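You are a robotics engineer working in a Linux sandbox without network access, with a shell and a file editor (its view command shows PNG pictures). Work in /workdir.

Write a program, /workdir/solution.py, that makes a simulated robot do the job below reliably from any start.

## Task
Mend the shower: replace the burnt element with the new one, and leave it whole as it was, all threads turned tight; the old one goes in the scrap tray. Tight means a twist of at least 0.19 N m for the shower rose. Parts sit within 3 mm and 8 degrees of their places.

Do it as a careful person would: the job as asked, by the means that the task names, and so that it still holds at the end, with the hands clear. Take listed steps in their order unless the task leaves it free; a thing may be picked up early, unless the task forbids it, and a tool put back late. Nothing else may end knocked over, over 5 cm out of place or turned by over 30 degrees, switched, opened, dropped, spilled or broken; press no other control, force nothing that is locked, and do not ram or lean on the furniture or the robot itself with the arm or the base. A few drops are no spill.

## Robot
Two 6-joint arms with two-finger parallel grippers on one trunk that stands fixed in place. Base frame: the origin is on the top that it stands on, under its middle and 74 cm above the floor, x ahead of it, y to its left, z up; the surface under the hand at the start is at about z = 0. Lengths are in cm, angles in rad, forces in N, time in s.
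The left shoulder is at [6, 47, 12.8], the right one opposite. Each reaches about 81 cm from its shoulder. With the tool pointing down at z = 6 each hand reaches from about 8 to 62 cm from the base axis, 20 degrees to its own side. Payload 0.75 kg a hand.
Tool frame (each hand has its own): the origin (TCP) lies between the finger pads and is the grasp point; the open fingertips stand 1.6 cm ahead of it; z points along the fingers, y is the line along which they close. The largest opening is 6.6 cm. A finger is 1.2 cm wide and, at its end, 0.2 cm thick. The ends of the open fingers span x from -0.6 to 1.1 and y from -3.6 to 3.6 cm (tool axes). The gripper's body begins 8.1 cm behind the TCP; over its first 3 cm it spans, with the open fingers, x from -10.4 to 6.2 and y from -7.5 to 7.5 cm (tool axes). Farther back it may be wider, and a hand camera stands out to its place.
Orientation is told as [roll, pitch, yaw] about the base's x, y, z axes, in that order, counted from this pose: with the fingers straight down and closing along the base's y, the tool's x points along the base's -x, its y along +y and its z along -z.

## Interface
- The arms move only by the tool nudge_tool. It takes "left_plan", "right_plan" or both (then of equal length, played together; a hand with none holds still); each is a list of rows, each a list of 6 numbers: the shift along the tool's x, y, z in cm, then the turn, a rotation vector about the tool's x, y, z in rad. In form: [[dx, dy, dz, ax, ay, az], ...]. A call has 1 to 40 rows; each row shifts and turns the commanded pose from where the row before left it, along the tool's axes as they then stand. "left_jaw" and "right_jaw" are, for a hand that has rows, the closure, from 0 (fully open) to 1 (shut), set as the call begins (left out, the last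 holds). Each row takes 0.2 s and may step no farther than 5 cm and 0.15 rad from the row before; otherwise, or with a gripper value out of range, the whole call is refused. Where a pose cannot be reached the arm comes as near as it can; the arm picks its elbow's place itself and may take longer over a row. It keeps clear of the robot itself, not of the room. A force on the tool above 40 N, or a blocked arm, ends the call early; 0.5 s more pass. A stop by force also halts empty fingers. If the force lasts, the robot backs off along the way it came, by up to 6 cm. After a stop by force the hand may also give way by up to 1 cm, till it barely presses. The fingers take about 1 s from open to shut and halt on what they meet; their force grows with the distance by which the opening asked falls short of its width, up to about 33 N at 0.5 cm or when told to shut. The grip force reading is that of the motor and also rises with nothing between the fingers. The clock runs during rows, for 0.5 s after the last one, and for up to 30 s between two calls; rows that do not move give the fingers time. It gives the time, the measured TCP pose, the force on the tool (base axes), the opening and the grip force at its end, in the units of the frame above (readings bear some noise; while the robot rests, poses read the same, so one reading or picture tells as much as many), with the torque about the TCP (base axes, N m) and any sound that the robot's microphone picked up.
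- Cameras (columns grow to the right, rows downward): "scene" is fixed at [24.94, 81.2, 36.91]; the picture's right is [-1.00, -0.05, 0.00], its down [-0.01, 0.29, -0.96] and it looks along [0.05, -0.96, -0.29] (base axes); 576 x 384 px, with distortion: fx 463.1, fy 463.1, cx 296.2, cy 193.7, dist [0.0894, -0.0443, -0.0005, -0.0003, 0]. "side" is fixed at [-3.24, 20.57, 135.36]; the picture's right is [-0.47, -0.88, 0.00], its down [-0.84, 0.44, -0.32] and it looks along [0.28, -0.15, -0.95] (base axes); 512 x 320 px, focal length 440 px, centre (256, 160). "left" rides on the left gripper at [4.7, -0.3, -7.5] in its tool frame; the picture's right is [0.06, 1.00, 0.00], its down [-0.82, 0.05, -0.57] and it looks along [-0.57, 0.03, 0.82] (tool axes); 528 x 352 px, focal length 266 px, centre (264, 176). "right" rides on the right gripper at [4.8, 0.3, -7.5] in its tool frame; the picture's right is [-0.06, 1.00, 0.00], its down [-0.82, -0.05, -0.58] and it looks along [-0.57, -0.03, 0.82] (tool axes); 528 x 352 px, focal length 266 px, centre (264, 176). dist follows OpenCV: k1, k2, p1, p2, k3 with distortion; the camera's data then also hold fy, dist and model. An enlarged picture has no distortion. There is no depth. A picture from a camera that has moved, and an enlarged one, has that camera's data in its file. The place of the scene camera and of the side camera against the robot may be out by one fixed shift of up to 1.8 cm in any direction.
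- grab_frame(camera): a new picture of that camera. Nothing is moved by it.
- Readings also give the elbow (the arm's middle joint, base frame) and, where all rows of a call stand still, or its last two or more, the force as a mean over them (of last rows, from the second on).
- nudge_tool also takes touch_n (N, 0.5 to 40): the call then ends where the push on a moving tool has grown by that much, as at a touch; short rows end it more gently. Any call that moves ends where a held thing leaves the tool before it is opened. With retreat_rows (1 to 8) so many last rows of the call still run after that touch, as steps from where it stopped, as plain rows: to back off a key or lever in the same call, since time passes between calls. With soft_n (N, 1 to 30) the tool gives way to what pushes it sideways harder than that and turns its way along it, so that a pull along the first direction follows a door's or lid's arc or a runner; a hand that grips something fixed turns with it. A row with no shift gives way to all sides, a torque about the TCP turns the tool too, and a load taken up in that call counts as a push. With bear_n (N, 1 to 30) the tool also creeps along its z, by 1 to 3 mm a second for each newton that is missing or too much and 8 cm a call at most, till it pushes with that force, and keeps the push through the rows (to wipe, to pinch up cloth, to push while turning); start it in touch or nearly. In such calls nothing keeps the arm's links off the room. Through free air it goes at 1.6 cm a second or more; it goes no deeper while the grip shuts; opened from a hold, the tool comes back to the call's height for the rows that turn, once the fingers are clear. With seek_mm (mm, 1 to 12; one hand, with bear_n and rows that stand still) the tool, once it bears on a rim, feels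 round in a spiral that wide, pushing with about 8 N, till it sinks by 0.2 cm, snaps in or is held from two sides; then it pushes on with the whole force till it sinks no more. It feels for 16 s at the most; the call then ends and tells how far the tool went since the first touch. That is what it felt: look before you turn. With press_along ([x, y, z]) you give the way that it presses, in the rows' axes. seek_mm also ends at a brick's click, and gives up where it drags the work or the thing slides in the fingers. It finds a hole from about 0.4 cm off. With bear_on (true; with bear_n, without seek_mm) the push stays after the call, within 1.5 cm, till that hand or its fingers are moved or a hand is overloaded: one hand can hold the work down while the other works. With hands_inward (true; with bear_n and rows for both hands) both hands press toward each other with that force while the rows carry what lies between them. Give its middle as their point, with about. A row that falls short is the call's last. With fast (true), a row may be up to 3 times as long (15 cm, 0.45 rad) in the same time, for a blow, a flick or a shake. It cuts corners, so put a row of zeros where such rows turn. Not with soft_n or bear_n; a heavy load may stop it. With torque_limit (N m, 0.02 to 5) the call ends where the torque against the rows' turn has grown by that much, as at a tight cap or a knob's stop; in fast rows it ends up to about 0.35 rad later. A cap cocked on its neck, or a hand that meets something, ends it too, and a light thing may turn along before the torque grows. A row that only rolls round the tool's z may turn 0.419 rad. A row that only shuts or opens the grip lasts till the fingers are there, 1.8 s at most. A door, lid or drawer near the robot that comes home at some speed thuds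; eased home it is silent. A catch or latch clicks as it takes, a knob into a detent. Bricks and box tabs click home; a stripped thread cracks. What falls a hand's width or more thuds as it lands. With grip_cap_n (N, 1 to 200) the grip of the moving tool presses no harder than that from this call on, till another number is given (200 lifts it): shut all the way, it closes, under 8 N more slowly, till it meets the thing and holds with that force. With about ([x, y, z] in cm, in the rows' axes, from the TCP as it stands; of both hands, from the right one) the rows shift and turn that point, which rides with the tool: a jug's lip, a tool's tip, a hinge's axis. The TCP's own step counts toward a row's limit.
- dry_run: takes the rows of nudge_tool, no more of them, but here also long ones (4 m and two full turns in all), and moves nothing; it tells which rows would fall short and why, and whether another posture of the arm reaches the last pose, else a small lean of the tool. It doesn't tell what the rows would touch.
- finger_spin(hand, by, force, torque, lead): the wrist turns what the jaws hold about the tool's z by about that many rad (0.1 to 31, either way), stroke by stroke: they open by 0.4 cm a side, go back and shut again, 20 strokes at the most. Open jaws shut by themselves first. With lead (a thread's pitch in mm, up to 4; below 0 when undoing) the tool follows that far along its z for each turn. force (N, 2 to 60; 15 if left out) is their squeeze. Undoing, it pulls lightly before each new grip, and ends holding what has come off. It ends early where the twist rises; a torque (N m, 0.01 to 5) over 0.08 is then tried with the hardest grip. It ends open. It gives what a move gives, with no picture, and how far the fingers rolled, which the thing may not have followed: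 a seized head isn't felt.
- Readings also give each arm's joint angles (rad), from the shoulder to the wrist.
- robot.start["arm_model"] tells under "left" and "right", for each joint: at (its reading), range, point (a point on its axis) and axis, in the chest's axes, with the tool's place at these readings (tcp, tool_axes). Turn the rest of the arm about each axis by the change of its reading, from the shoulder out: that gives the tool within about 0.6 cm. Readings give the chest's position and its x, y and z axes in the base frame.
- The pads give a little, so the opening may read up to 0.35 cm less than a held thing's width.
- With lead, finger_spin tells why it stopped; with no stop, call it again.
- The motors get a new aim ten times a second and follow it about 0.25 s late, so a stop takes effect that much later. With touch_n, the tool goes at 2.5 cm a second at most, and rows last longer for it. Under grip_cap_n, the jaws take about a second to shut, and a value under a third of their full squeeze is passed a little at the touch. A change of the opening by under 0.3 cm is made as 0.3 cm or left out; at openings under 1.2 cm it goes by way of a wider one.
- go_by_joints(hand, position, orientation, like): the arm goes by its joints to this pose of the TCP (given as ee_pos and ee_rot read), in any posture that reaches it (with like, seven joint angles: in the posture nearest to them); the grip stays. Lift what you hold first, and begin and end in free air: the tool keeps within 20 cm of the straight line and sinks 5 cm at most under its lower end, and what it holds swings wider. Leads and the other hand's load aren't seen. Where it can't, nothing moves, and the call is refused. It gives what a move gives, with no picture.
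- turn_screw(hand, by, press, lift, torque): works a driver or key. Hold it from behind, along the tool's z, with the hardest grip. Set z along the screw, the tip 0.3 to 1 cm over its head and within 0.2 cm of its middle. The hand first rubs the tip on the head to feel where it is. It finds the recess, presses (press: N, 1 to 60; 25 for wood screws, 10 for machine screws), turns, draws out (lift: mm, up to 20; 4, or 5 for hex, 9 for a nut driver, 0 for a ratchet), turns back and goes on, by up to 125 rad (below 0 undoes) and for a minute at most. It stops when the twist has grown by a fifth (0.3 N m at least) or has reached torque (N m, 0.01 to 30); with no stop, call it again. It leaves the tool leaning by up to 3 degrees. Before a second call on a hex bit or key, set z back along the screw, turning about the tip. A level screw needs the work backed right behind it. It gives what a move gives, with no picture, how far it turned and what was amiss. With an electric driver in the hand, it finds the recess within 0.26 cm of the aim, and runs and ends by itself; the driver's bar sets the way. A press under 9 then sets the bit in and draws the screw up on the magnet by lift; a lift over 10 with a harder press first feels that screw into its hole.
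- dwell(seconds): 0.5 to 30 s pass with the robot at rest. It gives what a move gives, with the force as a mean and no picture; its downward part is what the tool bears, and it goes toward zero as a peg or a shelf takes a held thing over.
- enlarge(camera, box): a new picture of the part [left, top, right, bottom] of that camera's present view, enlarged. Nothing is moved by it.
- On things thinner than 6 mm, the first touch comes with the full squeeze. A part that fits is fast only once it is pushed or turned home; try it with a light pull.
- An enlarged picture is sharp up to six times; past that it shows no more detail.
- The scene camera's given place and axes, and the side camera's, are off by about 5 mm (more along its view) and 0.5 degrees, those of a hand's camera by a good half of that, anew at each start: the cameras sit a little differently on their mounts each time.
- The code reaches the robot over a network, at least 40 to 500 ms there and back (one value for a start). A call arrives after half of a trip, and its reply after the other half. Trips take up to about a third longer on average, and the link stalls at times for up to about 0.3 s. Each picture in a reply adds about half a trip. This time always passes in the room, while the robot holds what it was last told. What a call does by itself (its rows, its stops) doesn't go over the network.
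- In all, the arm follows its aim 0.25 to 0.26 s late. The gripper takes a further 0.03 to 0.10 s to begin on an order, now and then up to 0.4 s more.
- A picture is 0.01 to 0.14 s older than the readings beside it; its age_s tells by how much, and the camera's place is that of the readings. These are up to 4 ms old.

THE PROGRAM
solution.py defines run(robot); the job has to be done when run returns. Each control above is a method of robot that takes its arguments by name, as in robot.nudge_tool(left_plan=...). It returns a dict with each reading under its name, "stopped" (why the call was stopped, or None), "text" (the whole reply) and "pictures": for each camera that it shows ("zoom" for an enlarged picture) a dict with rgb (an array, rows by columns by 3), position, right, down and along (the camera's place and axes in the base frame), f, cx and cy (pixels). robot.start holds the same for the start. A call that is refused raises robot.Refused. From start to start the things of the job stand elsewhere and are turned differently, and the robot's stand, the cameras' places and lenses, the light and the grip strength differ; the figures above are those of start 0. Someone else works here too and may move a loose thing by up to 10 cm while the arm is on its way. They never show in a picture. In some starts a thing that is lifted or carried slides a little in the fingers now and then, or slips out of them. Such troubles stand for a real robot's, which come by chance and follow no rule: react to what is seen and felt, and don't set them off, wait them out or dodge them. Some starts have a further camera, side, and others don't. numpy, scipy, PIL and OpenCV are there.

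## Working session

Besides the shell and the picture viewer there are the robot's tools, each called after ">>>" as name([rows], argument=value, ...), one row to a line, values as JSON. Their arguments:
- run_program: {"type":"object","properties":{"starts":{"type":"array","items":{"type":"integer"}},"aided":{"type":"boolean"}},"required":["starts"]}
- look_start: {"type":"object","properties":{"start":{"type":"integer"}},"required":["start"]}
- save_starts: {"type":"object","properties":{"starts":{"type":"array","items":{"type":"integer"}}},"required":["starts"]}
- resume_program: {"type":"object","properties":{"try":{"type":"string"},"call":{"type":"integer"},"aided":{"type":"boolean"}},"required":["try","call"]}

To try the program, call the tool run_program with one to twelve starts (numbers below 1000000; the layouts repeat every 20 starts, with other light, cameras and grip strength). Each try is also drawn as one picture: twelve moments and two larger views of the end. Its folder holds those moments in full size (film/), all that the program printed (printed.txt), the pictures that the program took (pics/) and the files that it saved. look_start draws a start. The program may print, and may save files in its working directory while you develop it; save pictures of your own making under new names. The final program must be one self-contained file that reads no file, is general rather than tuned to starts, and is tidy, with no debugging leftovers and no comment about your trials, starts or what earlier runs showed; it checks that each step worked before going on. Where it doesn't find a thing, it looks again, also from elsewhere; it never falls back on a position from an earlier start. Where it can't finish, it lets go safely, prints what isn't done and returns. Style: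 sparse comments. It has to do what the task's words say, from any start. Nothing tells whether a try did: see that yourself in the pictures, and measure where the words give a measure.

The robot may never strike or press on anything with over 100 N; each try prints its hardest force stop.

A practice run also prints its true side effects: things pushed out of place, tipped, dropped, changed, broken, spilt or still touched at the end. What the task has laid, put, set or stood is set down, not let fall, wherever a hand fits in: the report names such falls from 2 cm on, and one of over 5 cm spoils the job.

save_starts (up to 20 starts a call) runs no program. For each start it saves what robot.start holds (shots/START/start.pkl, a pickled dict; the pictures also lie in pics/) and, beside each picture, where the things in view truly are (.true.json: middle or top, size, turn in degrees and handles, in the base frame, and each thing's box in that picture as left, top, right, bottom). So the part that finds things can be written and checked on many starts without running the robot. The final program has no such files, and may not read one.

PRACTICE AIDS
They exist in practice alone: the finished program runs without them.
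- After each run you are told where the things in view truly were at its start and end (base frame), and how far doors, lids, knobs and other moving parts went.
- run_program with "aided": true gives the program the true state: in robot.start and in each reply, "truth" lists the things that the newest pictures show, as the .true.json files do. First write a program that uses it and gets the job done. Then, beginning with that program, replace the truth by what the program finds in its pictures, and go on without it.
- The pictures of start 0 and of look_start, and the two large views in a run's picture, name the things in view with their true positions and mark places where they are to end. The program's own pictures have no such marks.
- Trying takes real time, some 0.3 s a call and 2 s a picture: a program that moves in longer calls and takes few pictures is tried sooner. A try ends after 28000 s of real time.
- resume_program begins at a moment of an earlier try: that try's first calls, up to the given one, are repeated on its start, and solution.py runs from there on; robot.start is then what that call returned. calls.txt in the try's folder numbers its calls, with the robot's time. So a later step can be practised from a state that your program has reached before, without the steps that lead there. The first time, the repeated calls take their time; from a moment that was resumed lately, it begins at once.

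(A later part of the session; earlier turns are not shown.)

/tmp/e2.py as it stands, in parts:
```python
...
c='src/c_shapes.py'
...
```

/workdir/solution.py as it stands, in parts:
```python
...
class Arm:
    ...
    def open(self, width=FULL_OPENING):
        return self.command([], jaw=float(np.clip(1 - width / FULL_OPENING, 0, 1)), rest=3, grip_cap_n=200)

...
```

>>> run_program(starts=[650,651,652,653,654,655,656,657,658,659], aided=false)

```text
start 650: the program ran to its end; ended at 683 s after 428 calls; force stops 0; side effects: none; picture: runs/061_start650/film.png
truly, at the start (base frame, cm): new element middle [16.1, -8.9, 1.0], turned 127.0 degrees; shower rose middle [31.5, -10.0, 11.1], turned -90.0 degrees; shower scrap top [31.5, 23.0, 0.4], turned -90.0 degrees; slotted block middle [30.0, 7.0, 0.8], turned -90.0 degrees; scrap tray middle [31.5, 23.0, 1.5], turned -90.0 degrees; shower leaflet middle [56.6, -14.6, 13.3], turned -98.0 degrees
truly, at the end (base frame, cm): new element middle [31.5, -10.0, 10.5], turned 89.0 degrees; shower rose middle [31.5, -10.0, 11.1], turned 88.0 degrees; burnt element middle [31.5, 22.5, 1.6], turned 138.0 degrees; shower scrap top [31.5, 23.0, 0.4], turned -90.0 degrees; scrap tray middle [31.5, 23.0, 1.5], turned -90.0 degrees; slotted block middle [30.0, 7.0, 0.8], turned -90.0 degrees; shower leaflet middle [56.6, -14.6, 13.3], turned -98.0 degrees
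The new element is in, the shower is closed and tight, and the burnt element is in the scrap tray.

start 651: the program ran to its end; ended at 738 s after 458 calls; force stops 0; side effects: none; picture: runs/061_start651/film.png
truly, at the start (base frame, cm): new element middle [17.3, -9.3, 1.0], turned 96.0 degrees; shower rose middle [36.5, -15.0, 11.1], turned -90.0 degrees; shower scrap top [36.5, 18.0, 0.4], turned -90.0 degrees; slotted block middle [35.0, 2.0, 0.8], turned -90.0 degrees; shower leaflet middle [64.2, -16.0, 13.3], turned -93.0 degrees; scrap tray middle [36.5, 18.0, 1.5], turned -90.0 degrees
truly, at the end (base frame, cm): new element middle [36.5, -15.0, 10.5], turned 89.0 degrees; shower rose middle [36.5, -15.0, 11.1], turned 89.0 degrees; burnt element middle [37.0, 19.0, 1.4], turned -138.0 degrees; shower scrap top [36.5, 18.0, 0.4], turned -90.0 degrees; scrap tray middle [36.5, 18.0, 1.5], turned -90.0 degrees; slotted block middle [35.0, 2.0, 0.8], turned -90.0 degrees
The new element is in, the shower is closed and tight, and the burnt element is in the scrap tray.

start 652: the program ran to its end; ended at 785 s after 434 calls; force stops 0; side effects: none; picture: runs/061_start652/film.png
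truly, at the start (base frame, cm): new element middle [26.9, 2.0, 1.0], turned 38.0 degrees; shower rose middle [36.5, -10.0, 11.1], turned -90.0 degrees; shower scrap top [36.5, 23.0, 0.4], turned -90.0 degrees; slotted block middle [35.0, 7.0, 0.8], turned -90.0 degrees; scrap tray middle [36.5, 23.0, 1.5], turned -90.0 degrees; shower leaflet middle [63.5, -13.7, 13.3], turned -100.0 degrees
truly, at the end (base frame, cm): new element middle [36.5, -10.0, 10.5], turned 89.0 degrees; heating cup middle [36.5, -10.0, 10.7], turned -94.0 degrees; shower rose middle [36.5, -10.0, 11.1], turned 87.0 degrees; burnt element middle [36.8, 23.6, 1.4], turned -135.0 degrees; shower scrap top [36.5, 23.0, 0.4], turned -90.0 degrees; scrap tray middle [36.5, 23.0, 1.5], turned -90.0 degrees; slotted block middle [35.0, 7.0, 0.8], turned -90.0 degrees
The new element is in, the shower is closed and tight, and the burnt element is in the scrap tray.

start 653: the program ran to its end; ended at 641 s after 420 calls; force stops 0; side effects: none; picture: runs/061_start653/film.png
truly, at the start (base frame, cm): new element middle [25.4, 0.1, 1.0], turned 127.0 degrees; shower rose middle [36.5, -15.0, 11.1], turned -90.0 degrees; shower scrap top [36.5, 18.0, 0.4], turned -90.0 degrees; slotted block middle [35.0, 2.0, 0.8], turned -90.0 degrees; scrap tray middle [36.5, 18.0, 1.5], turned -90.0 degrees; shower leaflet middle [64.3, -5.1, 13.3], turned -86.0 degrees
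truly, at the end (base frame, cm): new element middle [36.5, -15.0, 10.5], turned 90.0 degrees; heating cup middle [36.5, -15.0, 10.7], turned -101.0 degrees; shower rose middle [36.5, -15.0, 11.1], turned 81.0 degrees; burnt element middle [37.1, 18.6, 1.4], turned -141.0 degrees; shower scrap top [36.5, 18.0, 0.4], turned -90.0 degrees; scrap tray middle [36.5, 18.0, 1.5], turned -90.0 degrees; slotted block middle [35.0, 2.0, 0.8], turned -90.0 degrees
The new element is in, the shower is closed and tight, and the burnt element is in the scrap tray.

start 654: the program ran to its end; ended at 641 s after 390 calls; force stops 0; side effects: none; picture: runs/061_start654/film.png
truly, at the start (base frame, cm): new element middle [12.2, -5.7, 1.0], turned 169.0 degrees; shower rose middle [26.5, -5.0, 11.1], turned -90.0 degrees; shower scrap top [26.5, 28.0, 0.4], turned -90.0 degrees; slotted block middle [25.0, 12.0, 0.8], turned -90.0 degrees; scrap tray middle [26.5, 28.0, 1.5], turned -90.0 degrees; shower leaflet middle [55.5, -1.6, 13.3], turned -90.0 degrees
truly, at the end (base frame, cm): new element middle [26.5, -5.0, 10.5], turned 90.0 degrees; shower rose middle [26.5, -5.0, 11.1], turned -53.0 degrees; burnt element middle [26.5, 27.6, 1.6], turned 144.0 degrees; shower scrap top [26.5, 28.0, 0.4], turned -90.0 degrees; scrap tray middle [26.5, 28.0, 1.5], turned -90.0 degrees; slotted block middle [25.0, 12.0, 0.8], turned -90.0 degrees
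The new element is in, the shower is closed and tight, and the burnt element is in the scrap tray.

start 655: the program ran to its end; ended at 875 s after 472 calls; force stops 0; side effects: none; picture: runs/061_start655/film.png
truly, at the start (base frame, cm): new element middle [48.3, 6.3, 1.0], turned -73.0 degrees; shower rose middle [36.5, -15.0, 11.1], turned -90.0 degrees; shower scrap top [36.5, 18.0, 0.4], turned -90.0 degrees; slotted block middle [35.0, 2.0, 0.8], turned -90.0 degrees; scrap tray middle [36.5, 18.0, 1.5], turned -90.0 degrees; shower leaflet middle [64.8, -13.6, 13.3], turned -85.0 degrees
truly, at the end (base frame, cm): new element middle [36.5, -15.0, 10.5], turned 90.0 degrees; shower rose middle [36.5, -15.0, 11.1], turned 91.0 degrees; burnt element middle [36.9, 18.6, 1.4], turned -139.0 degrees; shower scrap top [36.5, 18.0, 0.4], turned -90.0 degrees; scrap tray middle [36.5, 18.0, 1.5], turned -90.0 degrees; slotted block middle [35.0, 2.0, 0.8], turned -90.0 degrees
The new element is in, the shower is closed and tight, and the burnt element is in the scrap tray.

start 656: the program ran to its end; ended at 659 s after 423 calls; force stops 0; side effects: none; picture: runs/061_start656/film.png
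truly, at the start (base frame, cm): new element middle [34.4, -5.5, 1.0], turned 100.0 degrees; shower rose middle [36.5, -15.0, 11.1], turned -90.0 degrees; shower scrap top [36.5, 18.0, 0.4], turned -90.0 degrees; slotted block middle [35.0, 2.0, 0.8], turned -90.0 degrees; scrap tray middle [36.5, 18.0, 1.5], turned -90.0 degrees; shower leaflet middle [66.6, -17.4, 13.3], turned -88.0 degrees
truly, at the end (base frame, cm): new element middle [36.5, -15.0, 10.5], turned 88.0 degrees; shower rose middle [36.5, -15.0, 11.1], turned 93.0 degrees; burnt element middle [37.2, 18.6, 1.4], turned -138.0 degrees; shower scrap top [36.5, 18.0, 0.4], turned -90.0 degrees; scrap tray middle [36.5, 18.0, 1.5], turned -90.0 degrees; slotted block middle [35.0, 2.0, 0.8], turned -90.0 degrees
The new element is in, the shower is closed and tight, and the burnt element is in the scrap tray.

start 657: the program ran to its end; ended at 709 s after 418 calls; force stops 0; side effects: none; picture: runs/061_start657/film.png
truly, at the start (base frame, cm): new element middle [25.1, -4.9, 1.0], turned -112.0 degrees; shower rose middle [36.5, -10.0, 11.1], turned -90.0 degrees; shower scrap top [36.5, 23.0, 0.4], turned -90.0 degrees; slotted block middle [35.0, 7.0, 0.8], turned -90.0 degrees; scrap tray middle [36.5, 23.0, 1.5], turned -90.0 degrees; shower leaflet middle [62.2, -21.1, 13.3], turned -98.0 degrees
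truly, at the end (base frame, cm): new element middle [36.5, -10.0, 10.5], turned 90.0 degrees; shower rose middle [36.5, -10.0, 11.1], turned 16.0 degrees; burnt element middle [36.2, 22.8, 1.6], turned 147.0 degrees; shower scrap top [36.5, 23.0, 0.4], turned -90.0 degrees; scrap tray middle [36.5, 23.0, 1.5], turned -90.0 degrees; slotted block middle [35.0, 7.0, 0.8], turned -90.0 degrees; shower leaflet middle [62.2, -21.1, 13.3], turned -98.0 degrees
The new element is in, the shower is closed and tight, and the burnt element is in the scrap tray.

start 658: the program ran to its end; ended at 720 s after 420 calls; force stops 0; side effects: none; picture: runs/061_start658/film.png
truly, at the start (base frame, cm): new element middle [23.5, -14.0, 1.0], turned 56.0 degrees; shower rose middle [36.5, -15.0, 11.1], turned -90.0 degrees; shower scrap top [36.5, 18.0, 0.4], turned -90.0 degrees; shower leaflet middle [65.5, -25.4, 13.3], turned -88.0 degrees; slotted block middle [35.0, 2.0, 0.8], turned -90.0 degrees; scrap tray middle [36.5, 18.0, 1.5], turned -90.0 degrees
truly, at the end (base frame, cm): new element middle [36.5, -15.0, 10.5], turned 91.0 degrees; shower rose middle [36.5, -15.0, 11.1], turned 90.0 degrees; burnt element middle [36.0, 17.9, 1.6], turned 140.0 degrees; shower scrap top [36.5, 18.0, 0.4], turned -90.0 degrees; scrap tray middle [36.5, 18.0, 1.5], turned -90.0 degrees; slotted block middle [35.0, 2.0, 0.8], turned -90.0 degrees; shower leaflet middle [65.5, -25.4, 13.3], turned -88.0 degrees
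The new element is in, the shower is closed and tight, and the burnt element is in the scrap tray.

start 659: the program ran to its end; ended at 664 s after 432 calls; force stops 0; side effects: none; picture: runs/061_start659/film.png
truly, at the start (base frame, cm): new element middle [29.1, 1.4, 1.0], turned -1.0 degrees; shower rose middle [36.5, -5.0, 11.1], turned -90.0 degrees; shower scrap top [36.5, 28.0, 0.4], turned -90.0 degrees; slotted block middle [35.0, 12.0, 0.8], turned -90.0 degrees; scrap tray middle [36.5, 28.0, 1.5], turned -90.0 degrees; shower leaflet middle [61.5, 1.8, 13.3], turned -84.0 degrees
truly, at the end (base frame, cm): new element middle [36.5, -5.0, 10.5], turned 90.0 degrees; shower rose middle [36.5, -5.0, 11.1], turned -22.0 degrees; burnt element middle [36.9, 28.6, 1.4], turned -125.0 degrees; shower scrap top [36.5, 28.0, 0.4], turned -90.0 degrees; scrap tray middle [36.5, 28.0, 1.5], turned -90.0 degrees; slotted block middle [35.0, 12.0, 0.8], turned -90.0 degrees
The new element is in, the shower is closed and tight, and the burnt element is in the scrap tray.
```

```bash
cd /workdir; cmp solution.py keep/final_d.py && cmp solution.py runs/061_start659/solution.py && echo "final file = tested file"; python3 - <<'EOF'
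import glob
for d in sorted(glob.glob('runs/06[01]_*')):
    C=[l.split() for l in open(d+'/calls.txt') if l[0].isdigit()]; t=[float(c[1]) for c in C]; k=[c[3] for c in C]
    i=max(j for j in range(len(k)) if k[j]=='grab_frame')
    while k[i]!='nudge_tool': i-=1
    j=i-1
    while t[j]-t[j-1]<2.6: j-=1
    print(d[5:],'short calls after the last stroke (5 or so of them letting go; the limit is 45 steps):',i-1-j)
EOF
```

```text
final file = tested file
060_start640 short calls after the last stroke (5 or so of them letting go; the limit is 45 steps): 35
060_start641 short calls after the last stroke (5 or so of them letting go; the limit is 45 steps): 11
060_start642 short calls after the last stroke (5 or so of them letting go; the limit is 45 steps): 11
060_start643 short calls after the last stroke (5 or so of them letting go; the limit is 45 steps): 30
060_start644 short calls after the last stroke (5 or so of them letting go; the limit is 45 steps): 29
060_start645 short calls after the last stroke (5 or so of them letting go; the limit is 45 steps): 31
060_start646 short calls after the last stroke (5 or so of them letting go; the limit is 45 steps): 12
060_start647 short calls after the last stroke (5 or so of them letting go; the limit is 45 steps): 26
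060_start648 short calls after the last stroke (5 or so of them letting go; the limit is 45 steps): 20
060_start649 short calls after the last stroke (5 or so of them letting go; the limit is 45 steps): 33
061_start650 short calls after the last stroke (5 or so of them letting go; the limit is 45 steps): 24
061_start651 short calls after the last stroke (5 or so of them letting go; the limit is 45 steps): 29
061_start652 short calls after the last stroke (5 or so of them letting go; the limit is 45 steps): 23
061_start653 short calls after the last stroke (5 or so of them letting go; the limit is 45 steps): 34
061_start654 short calls after the last stroke (5 or so of them letting go; the limit is 45 steps): 21
061_start655 short calls after the last stroke (5 or so of them letting go; the limit is 45 steps): 33
061_start656 short calls after the last stroke (5 or so of them letting go; the limit is 45 steps): 27
061_start657 short calls after the last stroke (5 or so of them letting go; the limit is 45 steps): 20
061_start658 short calls after the last stroke (5 or so of them letting go; the limit is 45 steps): 31
061_start659 short calls after the last stroke (5 or so of them letting go; the limit is 45 steps): 20
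```

View /workdir/runs/061_start654/film.png

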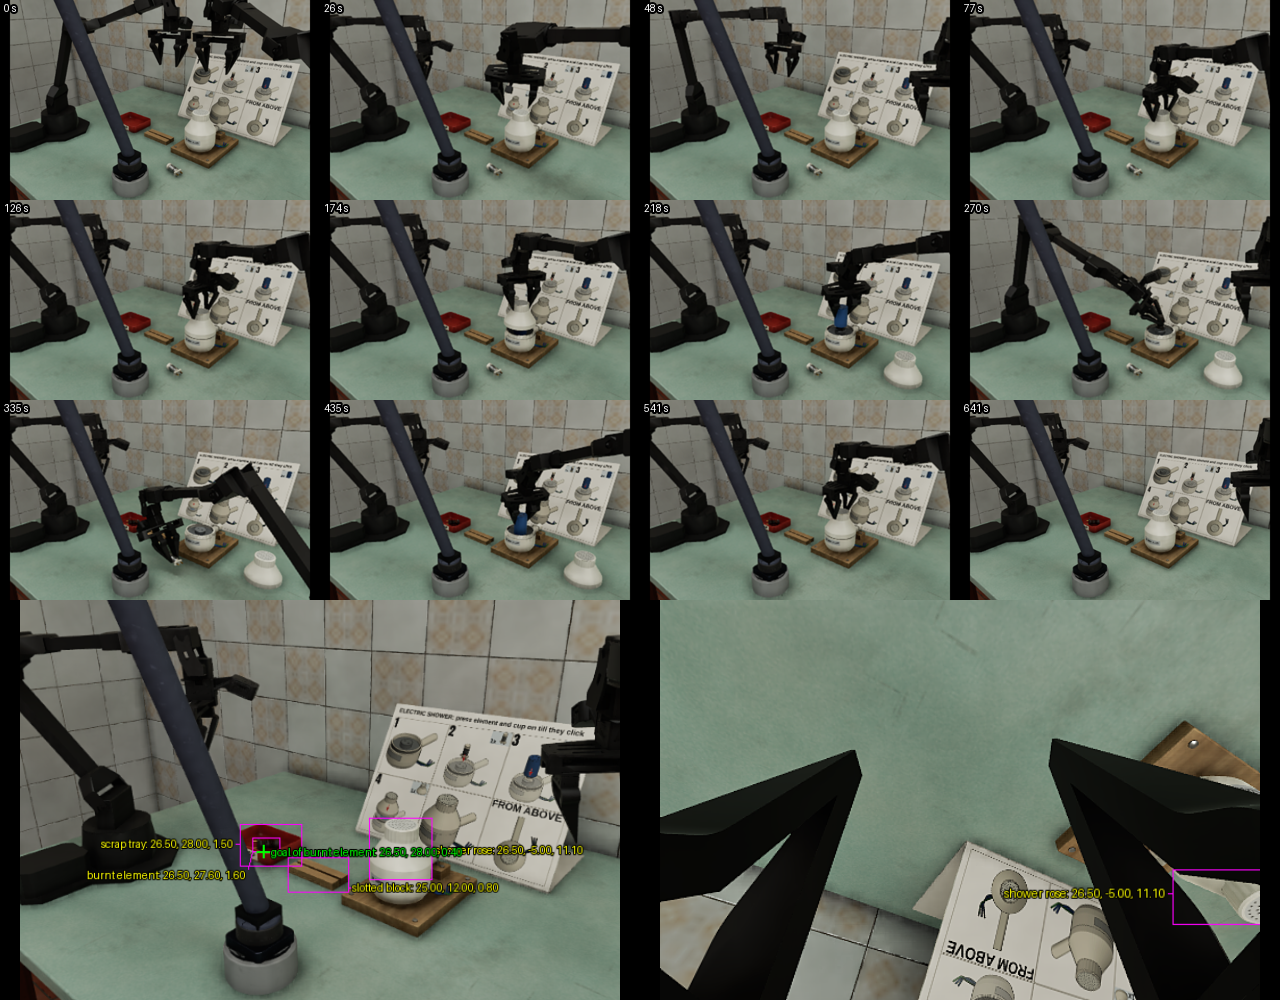

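View /workdir/runs/061_start655/film.png

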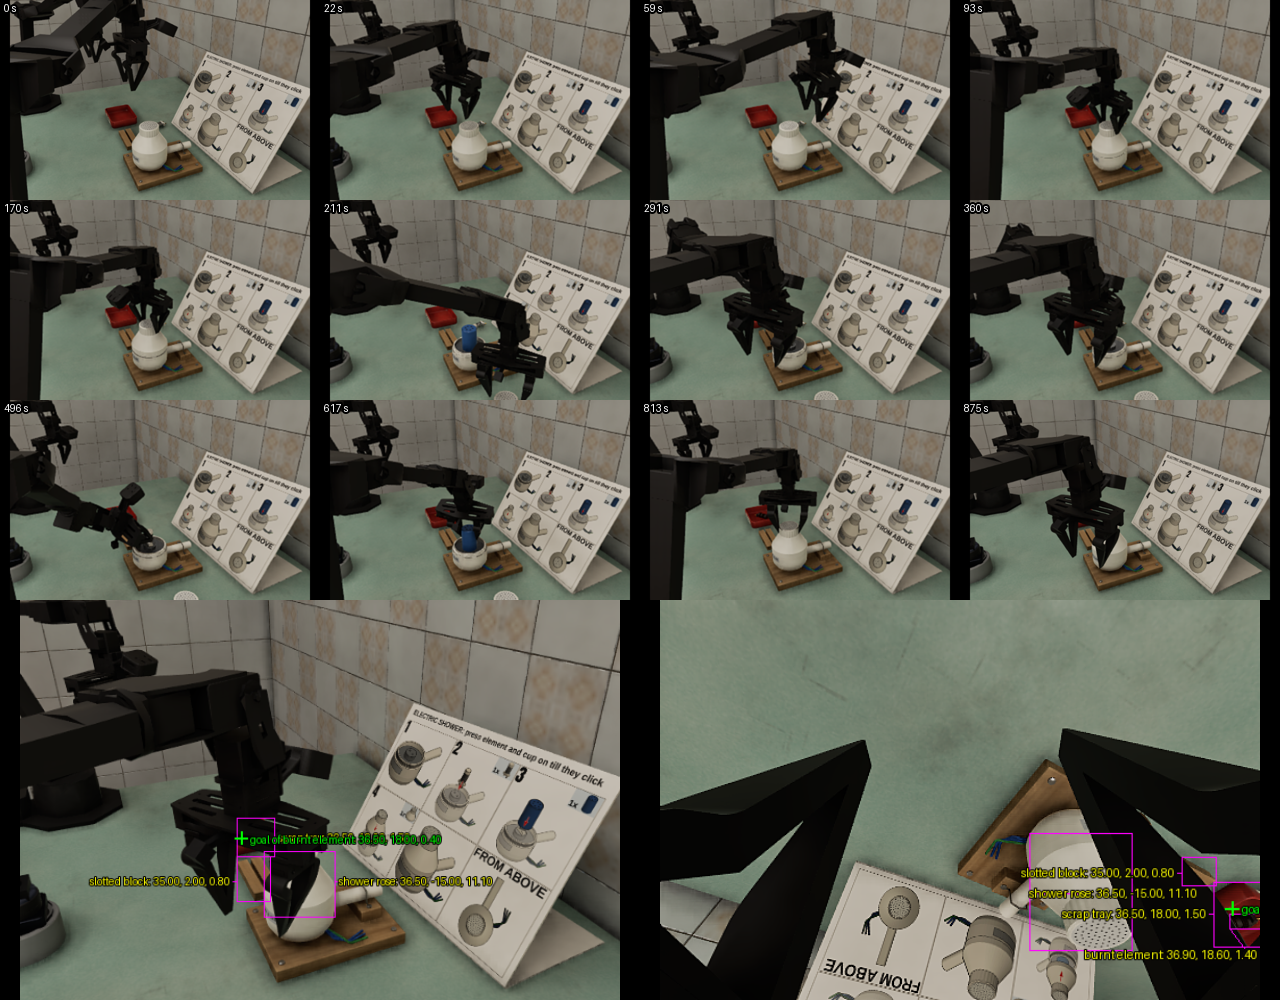

